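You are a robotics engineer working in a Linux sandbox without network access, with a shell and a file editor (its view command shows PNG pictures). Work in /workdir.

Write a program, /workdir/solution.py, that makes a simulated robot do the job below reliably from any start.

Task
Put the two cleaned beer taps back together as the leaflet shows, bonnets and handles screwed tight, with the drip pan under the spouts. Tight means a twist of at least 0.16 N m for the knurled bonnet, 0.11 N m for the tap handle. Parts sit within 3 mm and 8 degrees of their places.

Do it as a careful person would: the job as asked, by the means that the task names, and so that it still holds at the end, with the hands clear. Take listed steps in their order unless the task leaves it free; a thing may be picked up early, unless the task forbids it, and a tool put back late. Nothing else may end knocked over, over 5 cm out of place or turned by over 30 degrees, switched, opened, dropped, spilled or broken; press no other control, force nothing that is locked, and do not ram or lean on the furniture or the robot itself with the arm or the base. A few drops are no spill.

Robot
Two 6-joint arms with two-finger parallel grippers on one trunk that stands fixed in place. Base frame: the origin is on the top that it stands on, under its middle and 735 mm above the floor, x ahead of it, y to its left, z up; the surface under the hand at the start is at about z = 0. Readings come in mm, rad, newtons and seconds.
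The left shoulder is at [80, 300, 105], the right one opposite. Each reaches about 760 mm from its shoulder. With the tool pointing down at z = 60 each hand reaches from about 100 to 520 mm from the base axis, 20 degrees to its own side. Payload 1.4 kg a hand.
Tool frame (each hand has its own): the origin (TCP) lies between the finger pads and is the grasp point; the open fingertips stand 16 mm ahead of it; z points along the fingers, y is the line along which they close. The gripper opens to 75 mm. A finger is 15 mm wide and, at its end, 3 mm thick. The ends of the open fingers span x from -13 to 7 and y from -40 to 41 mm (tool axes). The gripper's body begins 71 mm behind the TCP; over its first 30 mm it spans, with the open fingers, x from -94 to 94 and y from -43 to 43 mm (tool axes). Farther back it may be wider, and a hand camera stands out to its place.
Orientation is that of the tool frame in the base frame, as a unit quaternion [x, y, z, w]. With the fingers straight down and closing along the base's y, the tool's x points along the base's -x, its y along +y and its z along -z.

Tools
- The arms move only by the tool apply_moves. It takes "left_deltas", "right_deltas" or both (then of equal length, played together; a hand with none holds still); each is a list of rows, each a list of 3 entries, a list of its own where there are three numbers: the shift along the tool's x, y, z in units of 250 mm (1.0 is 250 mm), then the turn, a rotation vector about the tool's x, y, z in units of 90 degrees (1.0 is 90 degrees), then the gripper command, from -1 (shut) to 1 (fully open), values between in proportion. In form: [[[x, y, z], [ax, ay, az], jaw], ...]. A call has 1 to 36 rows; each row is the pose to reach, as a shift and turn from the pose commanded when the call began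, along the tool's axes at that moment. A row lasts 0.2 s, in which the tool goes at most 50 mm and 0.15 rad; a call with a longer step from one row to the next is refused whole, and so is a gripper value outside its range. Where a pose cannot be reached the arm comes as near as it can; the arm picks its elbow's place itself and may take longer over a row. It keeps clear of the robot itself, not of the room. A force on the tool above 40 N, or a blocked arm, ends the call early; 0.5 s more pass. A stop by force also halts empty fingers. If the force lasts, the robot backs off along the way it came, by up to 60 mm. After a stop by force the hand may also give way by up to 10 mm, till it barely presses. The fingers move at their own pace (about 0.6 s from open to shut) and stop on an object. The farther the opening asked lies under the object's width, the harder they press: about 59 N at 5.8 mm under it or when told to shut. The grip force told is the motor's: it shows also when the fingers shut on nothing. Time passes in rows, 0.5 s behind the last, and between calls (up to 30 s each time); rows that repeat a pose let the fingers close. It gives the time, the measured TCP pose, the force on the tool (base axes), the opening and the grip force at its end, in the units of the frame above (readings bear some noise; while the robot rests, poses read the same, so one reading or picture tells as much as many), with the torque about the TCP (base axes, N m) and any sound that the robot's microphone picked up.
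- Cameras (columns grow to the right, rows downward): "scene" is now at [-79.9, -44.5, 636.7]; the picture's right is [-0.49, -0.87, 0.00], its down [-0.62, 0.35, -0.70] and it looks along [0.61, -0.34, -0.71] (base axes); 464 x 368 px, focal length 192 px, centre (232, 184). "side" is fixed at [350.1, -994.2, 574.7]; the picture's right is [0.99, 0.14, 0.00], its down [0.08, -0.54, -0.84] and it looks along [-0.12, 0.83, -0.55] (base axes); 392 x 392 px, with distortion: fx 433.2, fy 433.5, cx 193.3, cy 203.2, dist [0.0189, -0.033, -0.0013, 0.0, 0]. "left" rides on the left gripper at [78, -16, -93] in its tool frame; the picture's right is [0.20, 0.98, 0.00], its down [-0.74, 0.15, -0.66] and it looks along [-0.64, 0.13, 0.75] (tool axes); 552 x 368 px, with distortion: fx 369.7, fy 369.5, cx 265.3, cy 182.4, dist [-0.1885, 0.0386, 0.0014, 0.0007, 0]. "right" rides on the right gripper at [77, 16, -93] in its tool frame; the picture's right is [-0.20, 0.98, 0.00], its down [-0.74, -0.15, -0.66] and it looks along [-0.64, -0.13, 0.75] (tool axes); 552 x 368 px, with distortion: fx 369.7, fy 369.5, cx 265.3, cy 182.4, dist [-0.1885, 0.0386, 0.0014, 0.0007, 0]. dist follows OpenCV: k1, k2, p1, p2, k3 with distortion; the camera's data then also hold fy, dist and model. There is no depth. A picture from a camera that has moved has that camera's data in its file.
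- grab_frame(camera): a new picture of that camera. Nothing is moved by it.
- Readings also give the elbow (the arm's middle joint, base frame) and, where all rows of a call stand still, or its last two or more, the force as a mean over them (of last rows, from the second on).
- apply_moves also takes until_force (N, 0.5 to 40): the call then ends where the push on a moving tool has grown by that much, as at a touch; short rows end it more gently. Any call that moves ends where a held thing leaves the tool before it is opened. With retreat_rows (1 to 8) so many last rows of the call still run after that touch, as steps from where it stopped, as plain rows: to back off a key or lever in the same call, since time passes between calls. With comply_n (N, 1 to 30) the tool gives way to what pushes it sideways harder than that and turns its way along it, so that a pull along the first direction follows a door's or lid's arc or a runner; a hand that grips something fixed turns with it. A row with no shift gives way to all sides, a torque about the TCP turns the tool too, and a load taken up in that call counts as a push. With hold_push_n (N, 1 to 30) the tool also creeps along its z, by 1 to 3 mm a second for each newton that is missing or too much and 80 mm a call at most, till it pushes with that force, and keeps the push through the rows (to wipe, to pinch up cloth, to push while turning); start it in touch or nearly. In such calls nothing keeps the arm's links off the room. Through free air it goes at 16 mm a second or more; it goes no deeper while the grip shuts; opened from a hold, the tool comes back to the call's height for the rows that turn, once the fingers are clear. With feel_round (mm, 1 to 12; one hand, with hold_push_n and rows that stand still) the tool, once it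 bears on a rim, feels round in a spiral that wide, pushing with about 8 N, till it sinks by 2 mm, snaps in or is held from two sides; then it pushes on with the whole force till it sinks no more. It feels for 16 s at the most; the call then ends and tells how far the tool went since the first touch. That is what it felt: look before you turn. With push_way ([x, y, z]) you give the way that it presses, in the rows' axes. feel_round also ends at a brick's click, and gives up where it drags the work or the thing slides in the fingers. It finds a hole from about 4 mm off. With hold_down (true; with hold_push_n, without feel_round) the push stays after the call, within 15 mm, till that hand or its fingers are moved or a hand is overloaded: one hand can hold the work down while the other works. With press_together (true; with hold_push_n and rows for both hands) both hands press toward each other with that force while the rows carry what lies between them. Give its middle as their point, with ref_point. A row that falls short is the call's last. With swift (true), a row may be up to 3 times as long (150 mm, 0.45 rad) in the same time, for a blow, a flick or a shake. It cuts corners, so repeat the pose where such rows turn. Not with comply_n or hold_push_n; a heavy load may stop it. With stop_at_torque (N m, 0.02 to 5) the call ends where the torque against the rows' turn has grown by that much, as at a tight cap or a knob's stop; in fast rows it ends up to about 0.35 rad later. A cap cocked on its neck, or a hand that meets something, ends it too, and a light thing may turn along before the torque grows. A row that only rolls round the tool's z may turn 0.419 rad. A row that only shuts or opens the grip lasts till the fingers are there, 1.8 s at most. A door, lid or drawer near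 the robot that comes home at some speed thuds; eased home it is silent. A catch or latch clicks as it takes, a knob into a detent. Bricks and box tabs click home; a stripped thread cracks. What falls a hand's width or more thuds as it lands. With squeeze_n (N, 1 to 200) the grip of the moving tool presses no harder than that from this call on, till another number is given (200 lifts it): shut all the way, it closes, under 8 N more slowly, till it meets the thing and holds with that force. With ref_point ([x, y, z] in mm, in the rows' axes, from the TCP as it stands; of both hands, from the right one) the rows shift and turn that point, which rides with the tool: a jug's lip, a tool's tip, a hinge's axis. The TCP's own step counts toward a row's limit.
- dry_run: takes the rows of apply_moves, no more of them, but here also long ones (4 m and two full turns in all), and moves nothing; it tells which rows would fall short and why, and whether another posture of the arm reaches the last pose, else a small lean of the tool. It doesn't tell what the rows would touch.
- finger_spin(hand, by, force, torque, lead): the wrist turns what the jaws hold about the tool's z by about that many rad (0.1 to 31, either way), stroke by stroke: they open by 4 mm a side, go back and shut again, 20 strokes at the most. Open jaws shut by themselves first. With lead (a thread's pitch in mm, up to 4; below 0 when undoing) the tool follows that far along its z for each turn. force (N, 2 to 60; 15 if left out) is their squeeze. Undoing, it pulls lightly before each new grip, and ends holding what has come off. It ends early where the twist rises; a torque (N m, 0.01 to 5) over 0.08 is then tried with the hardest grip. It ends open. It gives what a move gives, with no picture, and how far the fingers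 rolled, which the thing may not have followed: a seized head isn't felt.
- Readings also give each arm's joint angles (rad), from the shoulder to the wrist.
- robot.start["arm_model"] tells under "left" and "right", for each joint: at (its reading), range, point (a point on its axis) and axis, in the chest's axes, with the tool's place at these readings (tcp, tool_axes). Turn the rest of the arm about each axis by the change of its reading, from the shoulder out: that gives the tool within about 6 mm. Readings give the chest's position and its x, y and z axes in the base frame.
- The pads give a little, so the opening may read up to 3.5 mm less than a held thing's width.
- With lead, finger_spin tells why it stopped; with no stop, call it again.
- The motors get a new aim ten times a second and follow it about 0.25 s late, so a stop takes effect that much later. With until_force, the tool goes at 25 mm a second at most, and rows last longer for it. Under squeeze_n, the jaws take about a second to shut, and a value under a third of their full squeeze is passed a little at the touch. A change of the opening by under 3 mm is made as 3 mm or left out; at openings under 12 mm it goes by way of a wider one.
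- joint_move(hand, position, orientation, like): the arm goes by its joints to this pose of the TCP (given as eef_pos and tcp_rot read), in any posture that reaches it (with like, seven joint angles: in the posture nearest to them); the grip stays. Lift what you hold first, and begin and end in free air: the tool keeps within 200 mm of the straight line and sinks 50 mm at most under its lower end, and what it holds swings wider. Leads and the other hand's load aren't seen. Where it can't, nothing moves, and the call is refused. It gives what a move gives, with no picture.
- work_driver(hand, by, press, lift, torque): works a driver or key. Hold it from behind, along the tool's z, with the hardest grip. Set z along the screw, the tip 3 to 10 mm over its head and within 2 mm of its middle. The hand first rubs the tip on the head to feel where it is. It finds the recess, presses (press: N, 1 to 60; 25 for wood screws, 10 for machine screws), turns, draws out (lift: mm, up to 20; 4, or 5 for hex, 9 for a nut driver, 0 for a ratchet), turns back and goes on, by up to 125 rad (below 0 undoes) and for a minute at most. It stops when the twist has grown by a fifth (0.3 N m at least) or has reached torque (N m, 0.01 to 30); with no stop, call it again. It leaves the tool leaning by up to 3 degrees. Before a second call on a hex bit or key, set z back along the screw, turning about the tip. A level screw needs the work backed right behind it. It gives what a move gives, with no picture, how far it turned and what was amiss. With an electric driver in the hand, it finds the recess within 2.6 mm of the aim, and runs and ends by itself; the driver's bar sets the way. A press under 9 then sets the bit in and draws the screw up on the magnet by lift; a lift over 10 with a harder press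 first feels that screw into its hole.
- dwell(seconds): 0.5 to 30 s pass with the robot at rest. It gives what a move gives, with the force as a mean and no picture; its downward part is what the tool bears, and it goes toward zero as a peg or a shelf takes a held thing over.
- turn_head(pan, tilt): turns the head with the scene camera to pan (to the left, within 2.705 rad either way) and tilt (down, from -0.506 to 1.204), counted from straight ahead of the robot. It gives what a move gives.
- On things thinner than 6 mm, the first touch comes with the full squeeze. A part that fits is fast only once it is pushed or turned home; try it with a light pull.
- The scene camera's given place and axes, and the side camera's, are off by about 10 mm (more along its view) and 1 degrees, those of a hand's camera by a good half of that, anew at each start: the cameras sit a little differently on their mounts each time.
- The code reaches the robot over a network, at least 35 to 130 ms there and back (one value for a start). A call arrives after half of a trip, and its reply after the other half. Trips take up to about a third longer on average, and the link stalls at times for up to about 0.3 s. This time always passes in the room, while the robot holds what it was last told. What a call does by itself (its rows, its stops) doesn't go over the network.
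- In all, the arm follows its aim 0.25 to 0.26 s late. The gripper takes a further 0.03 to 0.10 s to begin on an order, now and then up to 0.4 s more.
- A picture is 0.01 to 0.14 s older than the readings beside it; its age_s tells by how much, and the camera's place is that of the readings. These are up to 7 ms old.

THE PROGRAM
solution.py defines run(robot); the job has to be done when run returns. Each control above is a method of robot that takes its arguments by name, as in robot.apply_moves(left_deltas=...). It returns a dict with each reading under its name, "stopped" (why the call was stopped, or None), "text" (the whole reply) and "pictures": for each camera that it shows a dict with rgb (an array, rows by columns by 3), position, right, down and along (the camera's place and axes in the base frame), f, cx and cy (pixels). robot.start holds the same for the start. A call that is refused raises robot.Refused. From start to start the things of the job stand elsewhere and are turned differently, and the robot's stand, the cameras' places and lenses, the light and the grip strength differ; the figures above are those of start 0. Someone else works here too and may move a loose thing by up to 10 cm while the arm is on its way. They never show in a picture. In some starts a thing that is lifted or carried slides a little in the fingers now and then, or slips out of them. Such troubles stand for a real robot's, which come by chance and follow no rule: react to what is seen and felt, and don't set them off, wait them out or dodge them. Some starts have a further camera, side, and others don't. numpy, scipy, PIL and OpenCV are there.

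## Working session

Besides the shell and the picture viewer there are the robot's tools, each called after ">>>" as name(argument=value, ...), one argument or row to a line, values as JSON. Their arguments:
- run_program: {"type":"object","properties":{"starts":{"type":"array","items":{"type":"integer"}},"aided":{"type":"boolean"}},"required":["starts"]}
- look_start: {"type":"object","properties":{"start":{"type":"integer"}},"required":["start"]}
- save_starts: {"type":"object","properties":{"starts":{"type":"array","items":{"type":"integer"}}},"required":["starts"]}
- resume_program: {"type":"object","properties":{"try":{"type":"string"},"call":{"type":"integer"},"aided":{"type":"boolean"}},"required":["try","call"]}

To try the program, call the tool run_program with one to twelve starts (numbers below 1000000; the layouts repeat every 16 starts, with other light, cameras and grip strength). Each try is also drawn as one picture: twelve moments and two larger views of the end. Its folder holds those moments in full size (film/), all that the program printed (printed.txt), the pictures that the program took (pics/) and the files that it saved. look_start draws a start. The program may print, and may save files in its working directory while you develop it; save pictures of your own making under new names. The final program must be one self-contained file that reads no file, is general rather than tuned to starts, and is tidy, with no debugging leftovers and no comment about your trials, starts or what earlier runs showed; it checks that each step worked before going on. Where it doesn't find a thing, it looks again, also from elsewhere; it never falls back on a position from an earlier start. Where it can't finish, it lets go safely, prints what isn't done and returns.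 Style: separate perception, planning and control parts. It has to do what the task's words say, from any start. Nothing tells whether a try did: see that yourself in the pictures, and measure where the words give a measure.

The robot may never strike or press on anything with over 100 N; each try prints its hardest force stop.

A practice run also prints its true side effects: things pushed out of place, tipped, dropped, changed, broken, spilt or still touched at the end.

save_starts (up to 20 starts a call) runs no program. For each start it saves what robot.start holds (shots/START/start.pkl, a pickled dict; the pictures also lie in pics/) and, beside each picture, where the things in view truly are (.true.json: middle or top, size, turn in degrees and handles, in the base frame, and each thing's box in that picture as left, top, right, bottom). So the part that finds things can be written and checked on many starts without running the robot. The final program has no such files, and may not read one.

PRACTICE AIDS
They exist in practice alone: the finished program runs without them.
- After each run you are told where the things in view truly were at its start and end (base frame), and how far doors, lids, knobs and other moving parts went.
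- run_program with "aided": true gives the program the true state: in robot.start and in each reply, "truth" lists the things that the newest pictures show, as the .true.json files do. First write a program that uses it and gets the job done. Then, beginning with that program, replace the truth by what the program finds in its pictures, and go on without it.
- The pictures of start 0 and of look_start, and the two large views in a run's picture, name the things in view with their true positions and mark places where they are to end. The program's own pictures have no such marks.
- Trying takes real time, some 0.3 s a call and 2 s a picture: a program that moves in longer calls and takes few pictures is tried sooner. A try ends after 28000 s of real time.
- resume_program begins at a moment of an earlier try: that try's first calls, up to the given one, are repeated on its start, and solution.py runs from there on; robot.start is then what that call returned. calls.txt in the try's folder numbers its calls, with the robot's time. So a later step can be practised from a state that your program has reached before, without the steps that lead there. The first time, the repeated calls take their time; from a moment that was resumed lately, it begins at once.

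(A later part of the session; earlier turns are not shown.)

```bash
cd /workdir && wc -l src/*.py && cat src/00_head.py src/10_shapes.py src/20_arm.py
```

```text
   112 src/00_head.py
   174 src/10_shapes.py
   118 src/20_arm.py
   169 src/30_picture.py
    84 src/32_fingers.py
   204 src/34_world.py
   132 src/35_judge.py
   192 src/36_search.py
   198 src/40_plan.py
   119 src/50_servo.py
   353 src/60_work.py
   346 src/70_steps.py
    58 src/80_job.py
  2259 total
"""Reassembles two beer taps with one arm, guided by its hand camera.

Lengths are in mm and angles in rad unless a name says otherwise. Poses are 4x4 matrices.
The work frame is the base frame levelled and raised so that the top of the board is z = 0.

Parts of this file: geometry, shapes, arm model, perception, planning, control, the job.
"""
from collections import namedtuple
from functools import partial
from itertools import product

import cv2
import numpy as np
from scipy.spatial import ConvexHull
from scipy.spatial.transform import Rotation


class Trouble(Exception):
    """A step did not work out."""


# ======================================================================================
# Geometry
# ======================================================================================

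UP = np.array([0.0, 0.0, 1.0])


def rotation(vector):
    return cv2.Rodrigues(np.array(vector, float))[0]


def rotation_vector(matrix):
    axis = np.array([matrix[2, 1] - matrix[1, 2], matrix[0, 2] - matrix[2, 0], matrix[1, 0] - matrix[0, 1]])
    sine = np.linalg.norm(axis) / 2
    if sine < 1e-9:
        return axis / 2
    return axis / (2 * sine) * np.arctan2(sine, (np.trace(matrix) - 1) / 2)


def pose(position=(0, 0, 0), axes=np.eye(3)):
    frame = np.eye(4)
    frame[:3, :3] = axes
    frame[:3, 3] = position
    return frame


def upright(position, yaw=0.0):
    return pose(position, rotation(UP * yaw))


def inverse(frame):
    return pose(-frame[:3, :3].T @ frame[:3, 3], frame[:3, :3].T)


def carry(frame, points):
    return np.asarray(points, float) @ frame[:3, :3].T + frame[:3, 3]


def nudged(frame, twist):
    """The frame shifted by twist[:3] and turned about its own origin by twist[3:], in the parent's axes."""
    return pose(frame[:3, 3] + twist[:3], rotation(twist[3:]) @ frame[:3, :3])


def shifted(frame, shift):
    return pose(frame[:3, 3] + shift, frame[:3, :3])


def turned(frame, pivot, turn):
    matrix = rotation(turn)
    return pose(pivot + matrix @ (frame[:3, 3] - pivot), matrix @ frame[:3, :3])


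def twist_between(start, end):
    return np.r_[end[:3, 3] - start[:3, 3], rotation_vector(end[:3, :3] @ start[:3, :3].T)]


def heading(frame):
    return np.arctan2(frame[1, 0], frame[0, 0])


def lean(frame):
    return np.arccos(np.clip(frame[2, 2], -1, 1))


def wrapped(angle, period=2 * np.pi):
    return (angle + period / 2) % period - period / 2


def cross(a, b):
    return np.stack([a[..., 1] * b[..., 2] - a[..., 2] * b[..., 1],
                     a[..., 2] * b[..., 0] - a[..., 0] * b[..., 2],
                     a[..., 0] * b[..., 1] - a[..., 1] * b[..., 0]], -1)


def unit(vectors):
    return vectors / np.maximum(np.linalg.norm(vectors, axis=-1, keepdims=True), 1e-12)


def level(yaw):
    return np.array([np.cos(yaw), np.sin(yaw), 0.0])


def grid(xs, ys, z=0.0):
    return np.stack(np.meshgrid(xs, ys, [z], indexing="ij"), -1).reshape(-1, 3).astype(float)


def circle(radius, z, count=12):
    angles = np.arange(count) * 2 * np.pi / count
    return np.c_[radius * np.cos(angles), radius * np.sin(angles), np.full(count, z)]


# ======================================================================================
# Shapes of the things, each in its own frame with z up
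# ======================================================================================

class Lathe:
    """A turned solid. The profile lists (radius, height) upward on the outside, then inward and down a bore.

    rims and flanks name the profile's corners and stretches whose edges show well in pictures.
    """

    AXES = {"z": np.eye(3), "x": np.eye(3)[[2, 0, 1]], "y": np.eye(3)[[1, 2, 0]]}

    def __init__(self, profile, rims=(), flanks=(), origin=(0, 0, 0), axis="z"):
        self.profile, self.rims, self.flanks = np.array(profile, float), rims, flanks
        self.frame = pose(origin, self.AXES[axis])
        self.centre = carry(self.frame, UP * (self.profile[:, 1].min() + self.profile[:, 1].max()) / 2)
        self.radius = np.hypot(self.profile[:, 0].max(), np.ptp(self.profile[:, 1]) / 2)

    def edges(self, eye, step):
        """Points and tangents of the edges that may show from the eye."""
        eye = carry(inverse(self.frame), eye)
        points, tangents = [np.zeros((0, 3))], [np.zeros((0, 3))]
        for radius, height in self.profile[list(self.rims)]:
            angles = np.linspace(0, 2 * np.pi, max(8, int(2 * np.pi * radius / step)), endpoint=False)
            points.append(np.c_[radius * np.cos(angles), radius * np.sin(angles), np.full(len(angles), height)])
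            tangents.append(np.c_[-np.sin(angles), np.cos(angles), 0 * angles])
        for i in self.flanks:
            (r0, h0), (r1, h1) = self.profile[i:i + 2]
            cosine = (r0 + (r1 - r0) / (h1 - h0) * (eye[2] - h0)) / max(np.hypot(*eye[:2]), 1e-6)
            if abs(cosine) < 1:
                count = max(1, int((h1 - h0) / step))
                for angle in np.arctan2(eye[1], eye[0]) + np.array([1, -1]) * np.arccos(cosine):
                    low, high = (np.array([r * np.cos(angle), r * np.sin(angle), h]) for r, h in ((r0, h0), (r1, h1)))
                    points.append(low + np.outer((np.arange(count) + 0.5) / count, high - low))
                    tangents.append(np.tile(high - low, (count, 1)))
        return carry(self.frame, np.vstack(points)), np.vstack(tangents) @ self.frame[:3, :3].T

    def hides(self, points, eye):
        points, eye = carry(inverse(self.frame), points), carry(inverse(self.frame), eye)
        (x, y, z), (dx, dy, dz) = points.T, unit(eye - points).T
        hit = np.zeros(len(points), bool)
        with np.errstate(all="ignore"):
            for (r0, h0), (r1, h1) in zip(self.profile, self.profile[1:]):
                if h0 == h1:
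                    way = (h0 - z) / dz
                    radius = np.hypot(x + way * dx, y + way * dy)
                    hit |= (way > 0.4) & (radius > min(r0, r1)) & (radius < max(r0, r1))
                    continue
                slope = (r1 - r0) / (h1 - h0)
                radius, growth = r0 - 0.03 * np.sign(h1 - h0) + slope * (z - h0), slope * dz
                a, b = dx * dx + dy * dy - growth ** 2, x * dx + y * dy - radius * growth
                root = np.sqrt(b * b - a * (x * x + y * y - radius ** 2))
                for way in ((root - b) / a, (-root - b) / a):
                    hit |= (way > 0.4) & (z + way * dz > min(h0, h1)) & (z + way * dz < max(h0, h1))
        return hit

    def corners(self):
        """Points whose hull encloses the solid."""
        angles = np.arange(16) * np.pi / 8
        return carry(self.frame, [(r * np.cos(a), r * np.sin(a), h) for r, h in self.profile for a in angles])

    def skin(self):
        """Points all over the solid's surface."""
        stretches = [np.linspace(a, b, 2 + int(np.linalg.norm(b - a) / 10)) for a, b in zip(self.profile, self.profile[1:])]
        return carry(self.frame, np.vstack([circle(r, h, 3 + int(0.7 * r)) for r, h in np.unique(np.vstack(stretches), axis=0)]))


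class Faceted:
    """A convex solid with flat faces; lines name the pairs of its corners between which an edge shows."""

    def __init__(self, corners, lines):
        self.points, self.lines = np.array(corners, float), lines
        self.faces = np.unique(ConvexHull(self.points).equations.round(6), axis=0)
        self.centre = self.points.mean(0)
        self.radius = np.linalg.norm(self.points - self.centre, axis=1).max()

    def edges(self, eye, step):
        points, tangents = [np.zeros((0, 3))], [np.zeros((0, 3))]
        for start, end in self.points[np.array(self.lines, int).reshape(-1, 2)]:
            count = int(np.linalg.norm(end - start) / (step * (2.5 if self.radius > 15 else 0.6)))
            points.append(start + np.outer((np.arange(count) + 0.5) / max(count, 1), end - start))
            tangents.append(np.tile(end - start, (count, 1)))
        return np.vstack(points), np.vstack(tangents)

    def hides(self, points, eye):
        heights = points @ self.faces[:, :3].T + self.faces[:, 3] + 0.05
        rates = (eye - points) @ self.faces[:, :3].T + 1e-9
        enter, leave = np.where(rates < 0, -heights / rates, 0).max(1), np.where(rates > 0, -heights / rates, 1).min(1)
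        return leave > enter

    def corners(self):
        return self.points

    def skin(self):
        """Points all over the top of the solid's bounding box."""
        low, high = self.points.min(0), self.points.max(0)
        return grid(*(np.linspace(a, b, 2 + int((b - a) / 12)) for a, b in zip(low[:2], high[:2])), high[2])


def block(low, high, inset=0.0):
    """A box whose top may be smaller than its bottom."""
    places = np.indices((2, 2, 2)).reshape(3, -1).T
    corners = low + places * np.subtract(high, low) - inset * places[:, 2:] * (2 * places - 1) * [1, 1, 0]
    top = [(1, 3), (3, 7), (7, 5), (5, 1)]
    return Faceted(corners, top + [(a - 1, b - 1) for a, b in top])


def plate(profile, thickness):
    """A flat solid whose (x, z) profile is open at the top."""
    corners = [(x, side * thickness / 2, z) for x, z in profile for side in (1, -1)]
    return Faceted(corners, [(i, i + 2) for i in range(len(corners) - 2)] + [(i, i + 1) for i in range(2, len(corners) - 2, 2)])


BOARD_SIZE = (300.0, 720.0, 9.0)
PAN_SIZE = (150.0, 50.0, 18.0)
PLATE_FRONT, PLATE_TOP = -85.0, 13.0
RAIL_FRONT, RAIL_BACK, RAIL_SIDE, RAIL_WIDTH, RAIL_TOP = -78.0, -22.2, 77.5, 3.9, 20.1
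NECK_X, NECK_Y, NECK_TOP, SOCKET_FLOOR = -8.5, 47.9, 135.8, 121.8
SPOUT_X, SPOUT_END = -43.2, 60.5
PEG_TOP, HOLDER_TOP = 8.0, 16.0
LEVER_TOP, LEVER_FOOT, BALL_IN_HOLDER, BALL_IN_TAP = 44.2, -18.0, 19.8, 129.9
RING_IN_TAP, BONNET_CEILING, BONNET_ON_THREAD, HANDLE_ON_THREAD = 133.9, 16.0, 128.3, 165.3


def stand_solids():
    solids = [
        block((PLATE_FRONT, -105, 3), (85, 105, PLATE_TOP)),
        block((RAIL_BACK, -RAIL_SIDE - RAIL_WIDTH, PLATE_TOP), (RAIL_BACK + RAIL_WIDTH, RAIL_SIDE + RAIL_WIDTH, RAIL_TOP)),
        Lathe([(0, -75), (20, -75), (20, 75), (0, 75)], flanks=[1], origin=(55.4, 0, 96.4), axis="y"),
        Lathe([(19.9, PLATE_TOP), (19.9, 96.4)], rims=[0], flanks=[0], origin=(55.4, 0, 0)),
    ]
    for side in (1, -1):
        near, far = sorted([side * RAIL_SIDE, side * (RAIL_SIDE + RAIL_WIDTH)])
        solids += [
            block((RAIL_FRONT, near, PLATE_TOP), (RAIL_BACK, far, RAIL_TOP)),
            Lathe([(12.85, 110), (12.85, NECK_TOP), (10.6, NECK_TOP), (9.5, NECK_TOP - 1.5), (9.5, SOCKET_FLOOR), (0, SOCKET_FLOOR)],
                  rims=[1, 2, 3], flanks=[0], origin=(NECK_X, side * NECK_Y, 0)),
            Lathe([(7.05, SPOUT_END), (7.05, 82)], rims=[0], flanks=[0], origin=(SPOUT_X, side * NECK_Y, 0)),
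            Lathe([(0, -43), (8, -43), (8, -28), (13, -18), (13, 27), (17, 27), (17, 55)], origin=(0, side * NECK_Y, 100), axis="x"),
        ]
    return solids


BALL = [(8.3 * np.cos(angle), 8.3 * np.sin(angle)) for angle in np.radians([-60, -45, -30, -15, 0, 15, 33.5])]
LEVER = Lathe(BALL + [(4, 4.6), (4, 32.6), (4, LEVER_TOP - 1.15), (2.85, LEVER_TOP), (0, LEVER_TOP)], rims=[6, 8, 10], flanks=[0, 1, 2, 3, 4, 5, 7, 8])
TONGUE = plate([(-5.6, -6), (-5.6, LEVER_FOOT + 2.8), (-3.8, LEVER_FOOT), (3.8, LEVER_FOOT), (5.6, LEVER_FOOT + 2.8), (5.6, -6)], 4.7)

SOLIDS = {
    "stand": stand_solids(),
    "pan": [block((-74.6, -24.6, 0.6), (74.6, 24.6, PAN_SIZE[2]), 1.2)],
    "seal": [Lathe([(8.8, 0), (8.8, 4), (6.1, 4), (6.1, 0)], rims=[0, 1, 2], flanks=[0])],
    "peg": [Lathe([(7.4, 0), (7.4, PEG_TOP), (3.4, PEG_TOP), (3.4, PEG_TOP + 4), (0, PEG_TOP + 4)])],
    "holder": [Lathe([(13.3, 0), (13.3, HOLDER_TOP), (6.5, HOLDER_TOP), (6.5, 0)], rims=[0, 1], flanks=[0])],
    "lever": [LEVER],
    "tongue": [TONGUE],
    "keyed lever": [LEVER, TONGUE],
    "ring": [Lathe([(8.85, 0), (8.85, 6), (4.6, 6), (4.6, 0)], rims=[0, 1, 2], flanks=[0])],
    "bonnet": [Lathe([(17.5, 0), (17.5, 20), (5.3, 20), (5.3, 16), (0, 16)], rims=[0, 1, 2], flanks=[0])],
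    "handle": [Lathe([(9.07, 0), (9.07, 14.5), (9.37, 14.5), (14.07, 76), (11, 85), (0, 87)], rims=[0, 2], flanks=[0, 2])],
}

# One finger in the tool frame, y counted outward from its pad: corners, the edges that show, and two convex pieces.
FINGER_CORNERS = np.array([(7, 0, 16), (7, 2.9, 16), (-6, 0, 15.2), (7.1, 0, 0), (7.1, 7.6, -11.3), (7.2, 3.2, -52),
                           (7.2, 23.4, -49.2), (-47.9, 2.1, -32.3), (12, 3, -75), (12, 32, -64), (-70, 2, -57)], float)
FINGER_EDGES = [(0, 1), (0, 2), (0, 3), (1, 4), (3, 5), (4, 6), (2, 7)]
FINGER_PIECES = [[0, 1, 2, 3, 4], [2, 3, 4, 5, 6, 7], [5, 6, 7, 8, 9, 10]]
FINGER_BASE = block((-94, 0, -75), (12, 30, -58))
PALM = block((-94, -43, -101), (35, 43, -71))
WRIST = block((-80, -35, -190), (-10, 35, -101))
HAND_CAMERA = block((60, -38, -122), (104, 38, -78))
TIP = np.array([0.0, 0.0, 16.0])
FULL_OPENING = 75.0


# ======================================================================================
# Arm model
# ======================================================================================

JOINTS = [0, 1, 3, 4, 5, 6]
ELBOW_LIMIT = 2.85


class Chain:
    """The nominal kinematics of one arm, in the base frame."""

    def __init__(self, start, hand):
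        model = start["arm_model"][hand]
        self.rest = np.array(model["at"])[JOINTS]
        self.low, self.high = np.array(model["range"])[JOINTS].T
        self.high[2] = min(self.high[2], ELBOW_LIMIT)
        chest = np.array(start["chest position"])
        self.pivots = np.array(model["point"])[JOINTS] + chest
        self.axes = unit(np.array(model["axis"])[JOINTS])
        self.tool = pose(np.array(model["tcp"]) + chest, Rotation.from_matrix(np.array(model["tool_axes"]).T).as_matrix())

    def forward(self, joints):
        """The tool's pose, and a point on each joint's axis with that axis."""
        turn, shift = np.eye(3), np.zeros(3)
        pivots, axes = np.empty((6, 3)), np.empty((6, 3))
        for i in range(6):
            pivots[i], axes[i] = turn @ self.pivots[i] + shift, turn @ self.axes[i]
            turn = turn @ rotation(self.axes[i] * (joints[i] - self.rest[i]))
            shift = pivots[i] - turn @ self.pivots[i]
        return pose(shift, turn) @ self.tool, pivots, axes

    def solve(self, goal, guess, forward=None):
        """The joint angles that put the tool at the goal, or None. Joint limits are not checked."""
        joints = np.array(guess, float)
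        for _ in range(40):
            tool, pivots, axes = (forward or self.forward)(joints)
            error = twist_between(tool, goal)
            if np.abs(error[:3]).max() < 0.01 and np.abs(error[3:]).max() < 5e-5:
                return joints
            step = np.linalg.lstsq(joint_twists(pivots, axes, tool[:3, 3]), error, rcond=1e-6)[0]
            joints += step * min(1.0, 0.4 / np.abs(step).max())
        return None

    def margin(self, joints):
        return min((joints - self.low).min(), (self.high - joints).min())


def joint_twists(pivots, axes, point):
    """How a frame at this point shifts and turns per rad of each joint."""
    return np.vstack([cross(axes, point - pivots).T, axes.T])


class ArmModel:
    """Where the tool and its camera truly are in the work frame, given the joint readings.

    The errors of the nominal chain are a vector of parameters that perception estimates.
    """

    SPREADS = {
        "offset": [0.004, 0.03, 0.03, 0.03, 0.03, 0.04],
        "gain": [0.008] * 6,
        "sag": [0.002, 0.004, 0.002],
        "play": [0.0015] + [0.001] * 5,
        "stretch": [1.5, 1.5],
        "base": [8.0, 0.012, 0.015],
        "mount": [1.5, 1.5, 1.5, 0.006, 0.006, 0.006],
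        "drift": [0.0012] * 6,
    }
    USUAL_POSTURE = np.array([0.0, 0.2, 1.7, 1.2, 1.57, 0.0])

    def __init__(self, chain, mount):
        self.chain, self.mount = chain, mount
        self.spread = np.concatenate(list(self.SPREADS.values()))
        ends = np.cumsum([len(spread) for spread in self.SPREADS.values()])
        self.slot = {name: slice(end - len(spread), end) for (name, spread), end in zip(self.SPREADS.items(), ends)}
        self.errors = np.zeros(ends[-1])
        self.errors[self.slot["base"]][0] = -BOARD_SIZE[2] - 2
        self.errors[self.slot["play"]] = [-0.002] + [-0.0005] * 5

    def _loads(self, joints):
        """The gravity torque on the shoulder, the elbow and the wrist, roughly in N m."""
        tool, pivots, axes = self.chain.forward(joints)
        spots = np.array([(pivots[1] + pivots[2]) / 2, (pivots[2] + pivots[3]) / 2, pivots[3], pivots[4], carry(tool, [0, 0, -110])])
        weights = np.array([1.0, 1.0, 0.45, 0.4, 0.8]) * 9.81e-3
        return np.array([weights[first:] @ (cross(spots[first:] - pivots[joint], -UP) @ axes[joint])
                         for joint, first in ((1, 0), (2, 1), (3, 3))])

    def forward(self, joints, sense=0.0):
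        """Like Chain.forward. The sense is the way that each joint last moved, from -1 to 1."""
        error = {name: self.errors[slot] for name, slot in self.slot.items()}
        true = joints + error["offset"] + error["drift"] + error["play"] * sense + error["gain"] * (joints - self.USUAL_POSTURE)
        true[1:4] += error["sag"] * self._loads(joints)
        tool, pivots, axes = self.chain.forward(true)
        tool = shifted(tool, error["stretch"] @ unit(np.diff(pivots[1:4], axis=0)))
        tool = tool @ nudged(self.mount, error["mount"]) @ inverse(self.mount)
        foot = self.chain.pivots[0]
        base = shifted(turned(np.eye(4), foot, [error["base"][1], error["base"][2], 0]), UP * error["base"][0])
        return base @ tool, carry(base, pivots), axes @ base[:3, :3].T

    def camera(self, joints, sense):
        """The camera's pose, and its twist per unit of each error."""
        tool, pivots, axes = self.forward(joints, sense)
        camera = tool @ self.mount
        twists = joint_twists(pivots, axes, camera[:3, 3])
        base = joint_twists(self.chain.pivots[[0, 0]], np.eye(3)[:2], camera[:3, 3])
        columns = {
            "offset": twists,
            "gain": twists * (joints - self.USUAL_POSTURE),
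            "sag": twists[:, 1:4] * self._loads(joints),
            "play": twists * sense,
            "stretch": np.vstack([unit(np.diff(pivots[1:4], axis=0)).T, np.zeros((3, 2))]),
            "base": np.c_[np.r_[UP, 0, 0, 0], base],
            "mount": np.kron(np.eye(2), tool[:3, :3]),
            "drift": twists,
        }
        return camera, np.hstack([columns[name] for name in self.SPREADS])
```

```bash
cd /workdir && cat src/50_servo.py src/60_work.py
```

```text
# ======================================================================================
# Control: the arm
# ======================================================================================

FRICTION = np.array([0.006, 0.016, 0.017, 0.015, 0.012, 0.013])
SHAKE_SIGNS = np.array([1, 1, -1, 1, -1, 1])
MOST_ROWS = 36


class Servo:
    """Drives one arm by joint angles. Each joint trails its command by its friction."""

    def __init__(self, robot, hand, chain):
        self.robot, self.hand, self.chain = robot, hand, chain
        self.command, self.joints, self.sense = chain.rest.copy(), chain.rest.copy(), np.zeros(6)
        self.reply, self.jaw, self.squeeze = robot.start, FULL_OPENING, 200
        self.sag = np.zeros(6)

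    def reading(self, name):
        return np.array(self.reply[f"{self.hand}_{name}"])

    @property
    def opening(self):
        return float(self.reading("opening"))

    def told_tool(self):
        return pose(self.reading("eef_pos"), Rotation.from_quat(self.reading("tcp_rot")).as_matrix())

    def _take(self, reply):
        self.reply = reply
        told = self.reading("joint angles")[JOINTS]
        joints = self.chain.solve(self.told_tool(), told)
        joints = told if joints is None or np.abs(joints - told).max() > 0.01 else joints
        self.sense = np.clip(self.sense + (joints - self.joints) / 0.003, -1, 1)
        self.joints = joints

    def _divided(self, commands):
        """The commands, with more put between those that lie farther apart than a row may go."""
        rows, last = [], self.command
        for command in commands:
            step = twist_between(self.chain.forward(last)[0], self.chain.forward(command)[0])
            count = 1 + int(max(np.linalg.norm(step[:3]) / 45, np.linalg.norm(step[3:]) / 0.145))
            rows += [last + (command - last) * (i + 1) / count for i in range(count)]
            last = command
        return rows

    def play(self, commands, jaw=None):
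        """Sends joint commands, one a row, and an opening for the fingers."""
        commands = self._divided(np.clip(commands + self.sag, self.chain.low + 0.002, self.chain.high - 0.002))
        self.jaw = self.jaw if jaw is None else float(np.clip(jaw, 0, FULL_OPENING))
        for first in range(0, len(commands), MOST_ROWS):
            back, rows = inverse(self.chain.forward(self.command)[0]), []
            for command in commands[first:first + MOST_ROWS]:
                step = back @ self.chain.forward(command)[0]
                rows.append([(step[:3, 3] / 250).tolist(), (rotation_vector(step[:3, :3]) / (np.pi / 2)).tolist(), 2 * self.jaw / FULL_OPENING - 1])
            self._take(self.robot.apply_moves(**{f"{self.hand}_deltas": rows}, squeeze_n=self.squeeze))
            self.command, reason = command, self.reply["stopped"]
            if reason or "out of reach" in self.reply["text"]:
                self.rest()
            if reason:
                raise Trouble(f"the arm {reason}")

    def rest(self):
        """Commands the arm to stay where it is, which makes the commanded pose known again after a stop."""
        self.command = np.clip(self.joints, self.chain.low + 0.002, self.chain.high - 0.002)
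        tool = self.chain.forward(self.command)[0]
        self._take(self.robot.joint_move(hand=self.hand, position=tool[:3, 3].tolist(), orientation=Rotation.from_matrix(tool[:3, :3]).as_quat().tolist(),
                                         like=self.reading("joint angles").tolist()))

    def leading(self, path):
        """The commands that draw the joints along a path against their friction."""
        commands, expected = [], self.joints.copy()
        for joints in path:
            way = joints - expected
            moving = np.abs(way) > 0.001
            commands.append(joints + FRICTION * np.sign(way) * moving)
            expected = np.where(moving, joints, expected)
        return np.array(commands)

    def stepped(self, waypoints, pace):
        """A path through the waypoints in rows of at most this pace in mm, and a turn to match."""
        path, last = [], self.joints
        for joints in waypoints:
            step = twist_between(self.chain.forward(last)[0], self.chain.forward(joints)[0])
            turn = max(np.linalg.norm(step[3:]), np.abs(joints - last).max())
            count = int(max(np.linalg.norm(step[:3]) / pace, turn / min(0.07, pace / 250))) + 1
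            path += [last + (joints - last) * (i + 1) / count for i in range(count)]
            last = joints

    def follow(self, waypoints, pace=20.0, jaw=None):
        self.play(self.leading(self.stepped(waypoints, pace)), jaw)

    def shake_to(self, target, chosen=1.0, strongest=1.6, rows=12):
        """Rocks the chosen joints about the target with a dying swing, so that friction leaves them near it.

        What they still lack is taken for sag and made up for from then on, so the hand has to be in free air.
        """
        swings = np.linspace(strongest, 0.8, rows) * (-1) ** (np.arange(rows) // 2)
        self.play(np.vstack([target + np.outer(swings, FRICTION * SHAKE_SIGNS * chosen), target]))
        self.sense = self.sense * (1 - chosen)
        error = (target - self.joints) * chosen
        self.sag = np.clip(self.sag + error - np.clip(error, -0.002, 0.002), -0.03, 0.03)
        return np.abs(error).max()

    def shake_along(self, path, chosen=1.0, strength=1.1):
        """Follows a path while rocking the chosen joints just enough to keep them from sticking."""
        swings = strength * (-1) ** (np.arange(len(path)) // 2)
        self.play(np.vstack([path + np.outer(swings, FRICTION * SHAKE_SIGNS * chosen), path[-1]]))
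        self.sense = self.sense * (1 - chosen)

    def grip(self, opening, force=200):
        self.squeeze = force
        self.play(np.tile(self.command - self.sag, (2, 1)), opening)

    def picture(self, camera):
        return Picture(self.robot.grab_frame(camera=camera)["pictures"][camera])


# ======================================================================================
# Control: looking, carrying and fitting
# ======================================================================================

PARTS = {"pan": 1, "bonnet": 2, "handle": 2, "holder": 2, "lever": 2, "seal": 2, "ring": 2}

# The fingertips' height on the part, its width there, the openings asked before and in the grip, the force,
# how far above the grip the open fingers pass, and the lift that frees the part from its peg or holder.
Grip = namedtuple("Grip", "height width opening shut force clear lift")
GRIPS = {
    "pan": Grip(7, 50, 68, 0, 25, 22, 7),
    "seal": Grip(-4.5, 17, 30, 16, 8, 17, 7),
    "lever": Grip(10, 7.5, 30, 0, 20, 42, 14.2),
    "ring": Grip(-4.5, 17, 30, 0, 12, 19, 7),
    "bonnet": Grip(4, 35, 52, 0, 20, 24, 7),
    "handle": Grip(40, 25, 46, 0, 24, 54, 10),
}

# Where one try after another aims when a part meets a rim: ahead, to the side, and turned about the vertical.
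ASIDES = np.array([(0, 0, 0), (0, 0, 0), (0, 0.6, 0), (0, -0.6, 0), (1, 0, 0), (-1, 0, 0), (0, 1.2, 0), (0, -1.2, 0), (2, 0, 0), (-2, 0, 0)])
KEYED_ASIDES = np.vstack([np.outer([0, -1, 1, -2, 2, -3, 3], (0, 0, 0.14)), ASIDES[2:6]])


def is_on_peg(part):
    return abs(part.position[2] - PEG_TOP) < 2.5


def grip_height(part):
    """The fingertips' height on a part; they reach down past it only where it rests on a peg."""
    height = GRIPS[part.kind].height
    return height if is_on_peg(part) else max(height, 0.2)


def overview(robot):
    """The rough poses of the board and the stand, from the head camera."""
    found = find_board_and_stand(Picture(robot.start["pictures"]["scene"]))
    for pan in (-0.7, -0.3, 0.3, 0.7):
        if found is None:
            robot.turn_head(pan=pan, tilt=0.85)
            found = find_board_and_stand(Picture(robot.grab_frame(camera="scene")["pictures"]["scene"]))
    if found is None:
        raise Trouble("the tap stand was not found")
    return found


class Worker:
    """One arm with its camera, and what it knows of the work."""

    def __init__(self, robot):
        self.board, stand = overview(robot)
        hand = "right" if stand[1, 3] < 0 else "left"
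        chain = Chain(robot.start, hand)
        self.servo = Servo(robot, hand, chain)
        first = Picture(robot.start["pictures"][hand])
        self.told_mount = inverse(self.servo.told_tool()) @ first.told_pose
        self.arm = ArmModel(chain, self.told_mount)
        self.world = World(self.arm)
        self.plan = Planner(self.world)
        self.stand = self.world.add(Thing("stand", stand), (15, 15, *STANDING, 0.05))
        self.fitted = {}
        self.held = self.taken_from = self.taken_with = self.missed_at = None

    def tool(self):
        return self.arm.forward(self.servo.joints, self.servo.sense)[0]

    def reach(self, tool, guess=None):
        joints = self.plan.joints_for(tool, guess)
        if joints is None:
            raise Trouble("a pose is out of reach")
        return joints

    def view(self):
        servo = self.servo
        picture = servo.picture(servo.hand)
        joints = servo.chain.solve(picture.told_pose @ inverse(self.told_mount), servo.joints)
        return View(picture, servo.joints if joints is None else joints, servo.sense, self.arm.mount, servo.opening)

    def look(self):
        if self.has_dropped():
            raise Trouble(f"the {self.held.kind} is not in the fingers")
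        view = self.view()
        if self.held:
            back = inverse(self.tool())
            self.held.observe(view, -back[:3, 2], [(thing.kind, back @ thing.pose) for thing in self.world.things])
        self.world.observe(view)
        return view

    def has_dropped(self):
        return self.held is not None and self.servo.opening < 0.6 * GRIPS[self.taken_from.kind].width

    def has_dropped_near(self, point, reach):
        return self.has_dropped() and np.linalg.norm((carry(self.tool(), TIP) - point)[:2]) < reach

    # ---- moving

    def travel(self, tool, opening=None, pace=25.0):
        """Goes by a clear way to this position, leaning the tool more if its reach requires it."""
        goal = self.plan.nearest(tool, 0.03)
        if goal is None:
            raise Trouble("a place is out of reach")
        if np.abs(self.servo.command - self.servo.sag - self.servo.joints).max() > 0.05:
            self.servo.rest()
        widest = max(self.servo.opening, opening or 0)
        self.servo.sag *= np.abs(goal - self.servo.joints).max() < 0.3
        self.servo.follow(self.plan.route(self.servo.joints, goal, Room(self.world.things, widest, self.held)), pace, opening)

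    def line(self, tool, step):
        """The joint path of a straight move to this pose."""
        start = self.tool()
        twist, path = twist_between(start, tool), [self.servo.joints]
        count = 1 + int(max(np.linalg.norm(twist[:3]), 150 * np.linalg.norm(twist[3:])) / step)
        for i in range(count):
            path.append(self.reach(nudged(start, twist * (i + 1) / count), path[-1]))
        return np.array(path[1:])

    def slide(self, tool, step=4.0):
        self.servo.play(self.servo.leading(self.line(tool, step)))

    def rise(self, height):
        """Goes straight up as far as it can, leaning the tool more if its reach requires it."""
        for share in (1, 0.6, 0.3):
            joints = self.plan.nearest(shifted(self.tool(), UP * height * share), 0.035)
            if joints is not None:
                return self.slide(self.arm.forward(joints)[0])

    def glide(self, tool, step=1.0):
        """A slow and exact straight move."""
        path = self.line(tool, step)
        self.servo.shake_along(np.vstack([path] + [path[-1]] * 3))

    def rates(self, point):
        """How a point of the tool frame moves per rad of each joint."""
        tool, pivots, axes = self.arm.forward(self.servo.joints, self.servo.sense)
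        return joint_twists(pivots, axes, carry(tool, point))[:3]

    def trim(self, point, goal, across=0.35, height=0.8, tries=5):
        """Brings a point of the tool frame to the goal with the wrist and the shoulder alone."""
        for _ in range(tries):
            error, rates = goal - carry(self.tool(), point), self.rates(point)
            if np.linalg.norm(error[:2]) < across and abs(error[2]) < height:
                return
            change = np.zeros(6)
            change[[3, 4]] = np.linalg.solve(rates[:2, [3, 4]], error[:2])
            if abs((error - rates @ change)[2]) > height:
                change[[1, 3, 4]] = np.linalg.solve(rates[:, [1, 3, 4]], error)
            chosen = np.linalg.norm(rates * change, axis=0) > 0.5 * across
            self.servo.shake_to(self.servo.joints + change * chosen, chosen, 1.4, 10)

    def settle(self, tool, point, across=0.35, height=0.8):
        target = self.reach(tool, self.servo.joints)
        if self.servo.shake_to(target) > 0.007:
            self.servo.shake_to(target)
        self.trim(point, carry(tool, point), across, height)

    def dip(self, point, depth, step=0.8):
        """Lowers a point of the tool frame with the shoulder alone, so that no other joint slips."""
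        change = -depth / self.rates(point)[2, 1]
        shares = np.linspace(0, 1, 2 + int(abs(depth) / step))
        self.servo.play(self.servo.joints + np.outer(shares * change + np.sign(change) * FRICTION[1], np.eye(6)[1]))

    def above(self, tool, point, gap):
        """The pose from which a dip by the gap leads to this one."""
        joints = self.reach(tool)
        _, pivots, axes = self.arm.forward(joints)
        joints[1] += gap / joint_twists(pivots, axes, carry(tool, point))[2, 1]
        return self.arm.forward(joints)[0]

    def line_up(self, place, spot, gaps, across):
        """Brings a spot of the load to rest the last of these gaps above its place, on the arc of a dip.

        place() gives the tool's pose with the load at its place, by what is known at that moment.
        """
        def aim(gap):
            point = self.held.point(z=spot)
            return point, self.above(place(), point, gap)

        point, tool = aim(gaps[0])
        self.settle(tool, point, 1.0, 1.5)
        point, tool = aim(gaps[1])
        self.dip(point, (carry(self.tool(), point) - carry(tool, point))[2], 1.5)
        for _ in range(4):
            self.look()
            point, tool = aim(gaps[1])
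            point, tool = aim(gaps[1] - np.clip((carry(tool, point) - carry(self.tool(), point))[2], -1.5, 1.5))
            if np.linalg.norm((carry(tool, point) - carry(self.tool(), point))[:2]) < 1.25 * across:
                return
            self.trim(point, carry(tool, point), across, 1.2)

    def height_of(self, spot):
        return carry(self.tool(), self.held.point(z=spot))[2]

    def lower(self, spot, height):
        """Dips a spot of the load to this height."""
        self.dip(self.held.point(z=spot), self.height_of(spot) - height)

    def swing(self, start, pivot, angle, sink=0.0):
        """Turns the tool from the start pose about the vertical through the pivot."""
        path = [self.servo.joints]
        for share in np.linspace(0, 1, 2 + int(abs(angle) / 0.12)):
            path.append(self.reach(shifted(turned(start, pivot, UP * angle * share), -UP * sink * share), path[-1]))
        self.servo.play(self.servo.leading(path[1:]))

    # ---- finding

    def calibrate_mount(self, tool):
        """Finds how the camera sits on the hand, from the fingers in its pictures."""
        for pitch in (0.0, 0.3, 0.6):
            self.travel(leaned(tool, tool[:3, 3], self.plan.bearing(tool[:3, 3]), pitch))
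            shots = []
            for opening in (FULL_OPENING, 15, 45):
                self.servo.grip(opening)
                shots.append((self.servo.picture(self.servo.hand), self.servo.opening))
            mount = find_mount(shots, self.told_mount)
            if mount is not None:
                self.arm.mount = mount
                return
        raise Trouble("the fingers do not show in the hand camera")

    def survey(self):
        stops = self.plan.survey(self.board, self.stand.pose)
        swing = self.plan.bearing(self.tool()[:3, 3]) - self.plan.bearing(stops[0][:3, 3])
        self.calibrate_mount(turned(stops[0], self.plan.foot, UP * swing))
        for index, stop in enumerate(stops):
            self.travel(stop, FULL_OPENING, 30)
            view = self.look()
            if index:
                discover(self.world, view, self.board, PARTS)
        for kind, number in PARTS.items():
            for rank, thing in enumerate(sorted(self.world.of_kind(kind), key=lambda thing: -thing.sightings)):
                if rank >= number or thing.sightings < 2:
                    self.world.remove(thing)
        self.search(PARTS)

    def missing(self):
        return [kind for kind, number in PARTS.items() if len(self.world.of_kind(kind)) < number]

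    def search(self, kinds):
        """Looks on while things of these kinds are missing: near where one was missed, then all over the board."""
        stops = [] if self.missed_at is None else self.plan.around(self.missed_at)
        for stop in stops + self.plan.survey(self.board, self.stand.pose, 30):
            sought = self.missing()
            if not set(sought) & set(kinds):
                return
            self.travel(stop, FULL_OPENING, 30)
            discover(self.world, self.look(), self.board, ["holder"] * ("lever" in sought) + sought)

    def find(self, kind):
        """The loose parts of a kind."""
        self.search([kind])
        if kind in self.missing():
            raise Trouble(f"a {kind} was not found")
        return [thing for thing in self.world.of_kind(kind) if thing not in self.fitted.values()]

    def nearest(self, kind, point):
        return min(self.find(kind), key=lambda thing: np.linalg.norm(thing.position - point))

    def miss(self, part):
        """Forgets a part that is not where it should be, along with what it stood in."""
        self.missed_at = part.position
        self.fitted = {key: thing for key, thing in self.fitted.items() if thing is not part}
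        for thing in list(self.world.things):
            if thing is part or (thing.kind == "holder" and np.linalg.norm(thing.position - part.position) < 30 and not thing.shows()):
                self.world.remove(thing)
        raise Trouble(f"the {part.kind} is not where it should be")

    # ---- taking and leaving

    def room_for(self, part):
        return Room([thing for thing in self.world.things if thing is not part], GRIPS[part.kind].opening)

    def take(self, part, pitch, yaws, across=0.5, higher=0.0):
        """Grips a part, facing along that of the yaws which leaves the hand most room."""
        def tip():
            return part.point(z=grip_height(part) + higher)

        def grasp(rise=0.0):
            return by_tip(tip() + UP * rise, heading(part.pose) + turn, pitch)

        grip, turn = GRIPS[part.kind], self.plan.roomiest(tip(), yaws, pitch, self.room_for(part)) - heading(part.pose)
        self.world.loosen(part, (0.7, 0.7, 0, 0, 0, 0))
        for back, rise in ((grip.clear + 45, 0), (0, grip.clear)):
            self.travel(grasp(rise) @ pose((0, 0, -back)), grip.opening)
            self.look()
            if not part.shows():
                self.miss(part)
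        self.glide(grasp(), 2.0)
        self.look()
        self.trim(TIP, carry(grasp(), TIP), across, max(across, 0.7))
        self.servo.grip(grip.shut, grip.force)
        if is_on_peg(part) and not near(self.world.of_kind("peg"), part.position, 20):
            self.world.add(Thing("peg", upright(part.position * [1, 1, 0])), (1, 1, *STANDING, 1e-3), part)
        frame = inverse(self.tool()) @ part.pose
        self.world.remove(part)
        self.held = Load(part.kind, frame, carry(frame, UP * max(grip.height + 4, 2.5)))
        self.taken_from, self.taken_with = part, grasp()
        self.look()

    def insert(self, place, spot, clear, across, depth, asides=ASIDES):
        """Sinks a spot of the load by this depth past the pose place(), trying again a little aside while it meets a rim."""
        def aim():
            tool = turned(place(), carry(place(), self.held.point(z=spot)), UP * yaw)
            return shifted(tool, carry(upright(0, heading(tool)), (-ahead, -aside, 0)))

        for ahead, aside, yaw in asides:
            self.line_up(aim, spot, (clear, 5), across)
            mouth = carry(place(), self.held.point(z=spot))[2]
            self.lower(spot, mouth - 4)
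            self.glide(shifted(aim(), -UP * depth), 0.7)
            self.look()
            if self.height_of(spot) < mouth - 3.5:
                return
            clear = 9
            self.glide(shifted(aim(), UP * clear))
            self.look()
        raise Trouble(f"the {self.taken_from.kind} does not go in")

    def let_go(self, frame, spread, on=None):
        """Opens the fingers; the part is taken to come to rest near this pose."""
        part = Thing(self.taken_from.kind, frame)
        self.servo.grip(GRIPS[part.kind].opening)
        self.servo.sag[:] = 0
        self.held = None
        return self.world.add(part, spread, on)

    def put_back(self):
        """Returns the load to where it was taken from."""
        home = self.taken_from.position
        grip, foot = GRIPS[self.taken_from.kind], LEVER_FOOT if self.taken_from.kind == "lever" else 0

        def place():
            return holding(self.held, self.taken_with, home + UP * grip.lift)

        self.travel(shifted(place(), UP * 25))
        self.look()
        self.insert(place, foot, 9, 0.7, grip.lift, 3 * ASIDES)
        part = self.let_go(upright(home, heading(self.tool() @ self.held.pose)), (1, 1, 0.5, 0.05, 0.05, 0.02))
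        self.rise(grip.clear)
        return part

    def lose(self):
        """Notes that the load is gone from the fingers and may lie somewhere below them."""
        self.missed_at, self.held = carry(self.tool(), TIP), None

    def recover(self):
        """Empties the hand after trouble and brings it into free air."""
        if self.has_dropped():
            self.lose()
        if self.held:
            self.rise(35)
            self.put_back()
        self.servo.grip(min(FULL_OPENING, max(self.servo.opening + 16, 30)))
        self.servo.sag[:] = 0
        self.rise(30)
```

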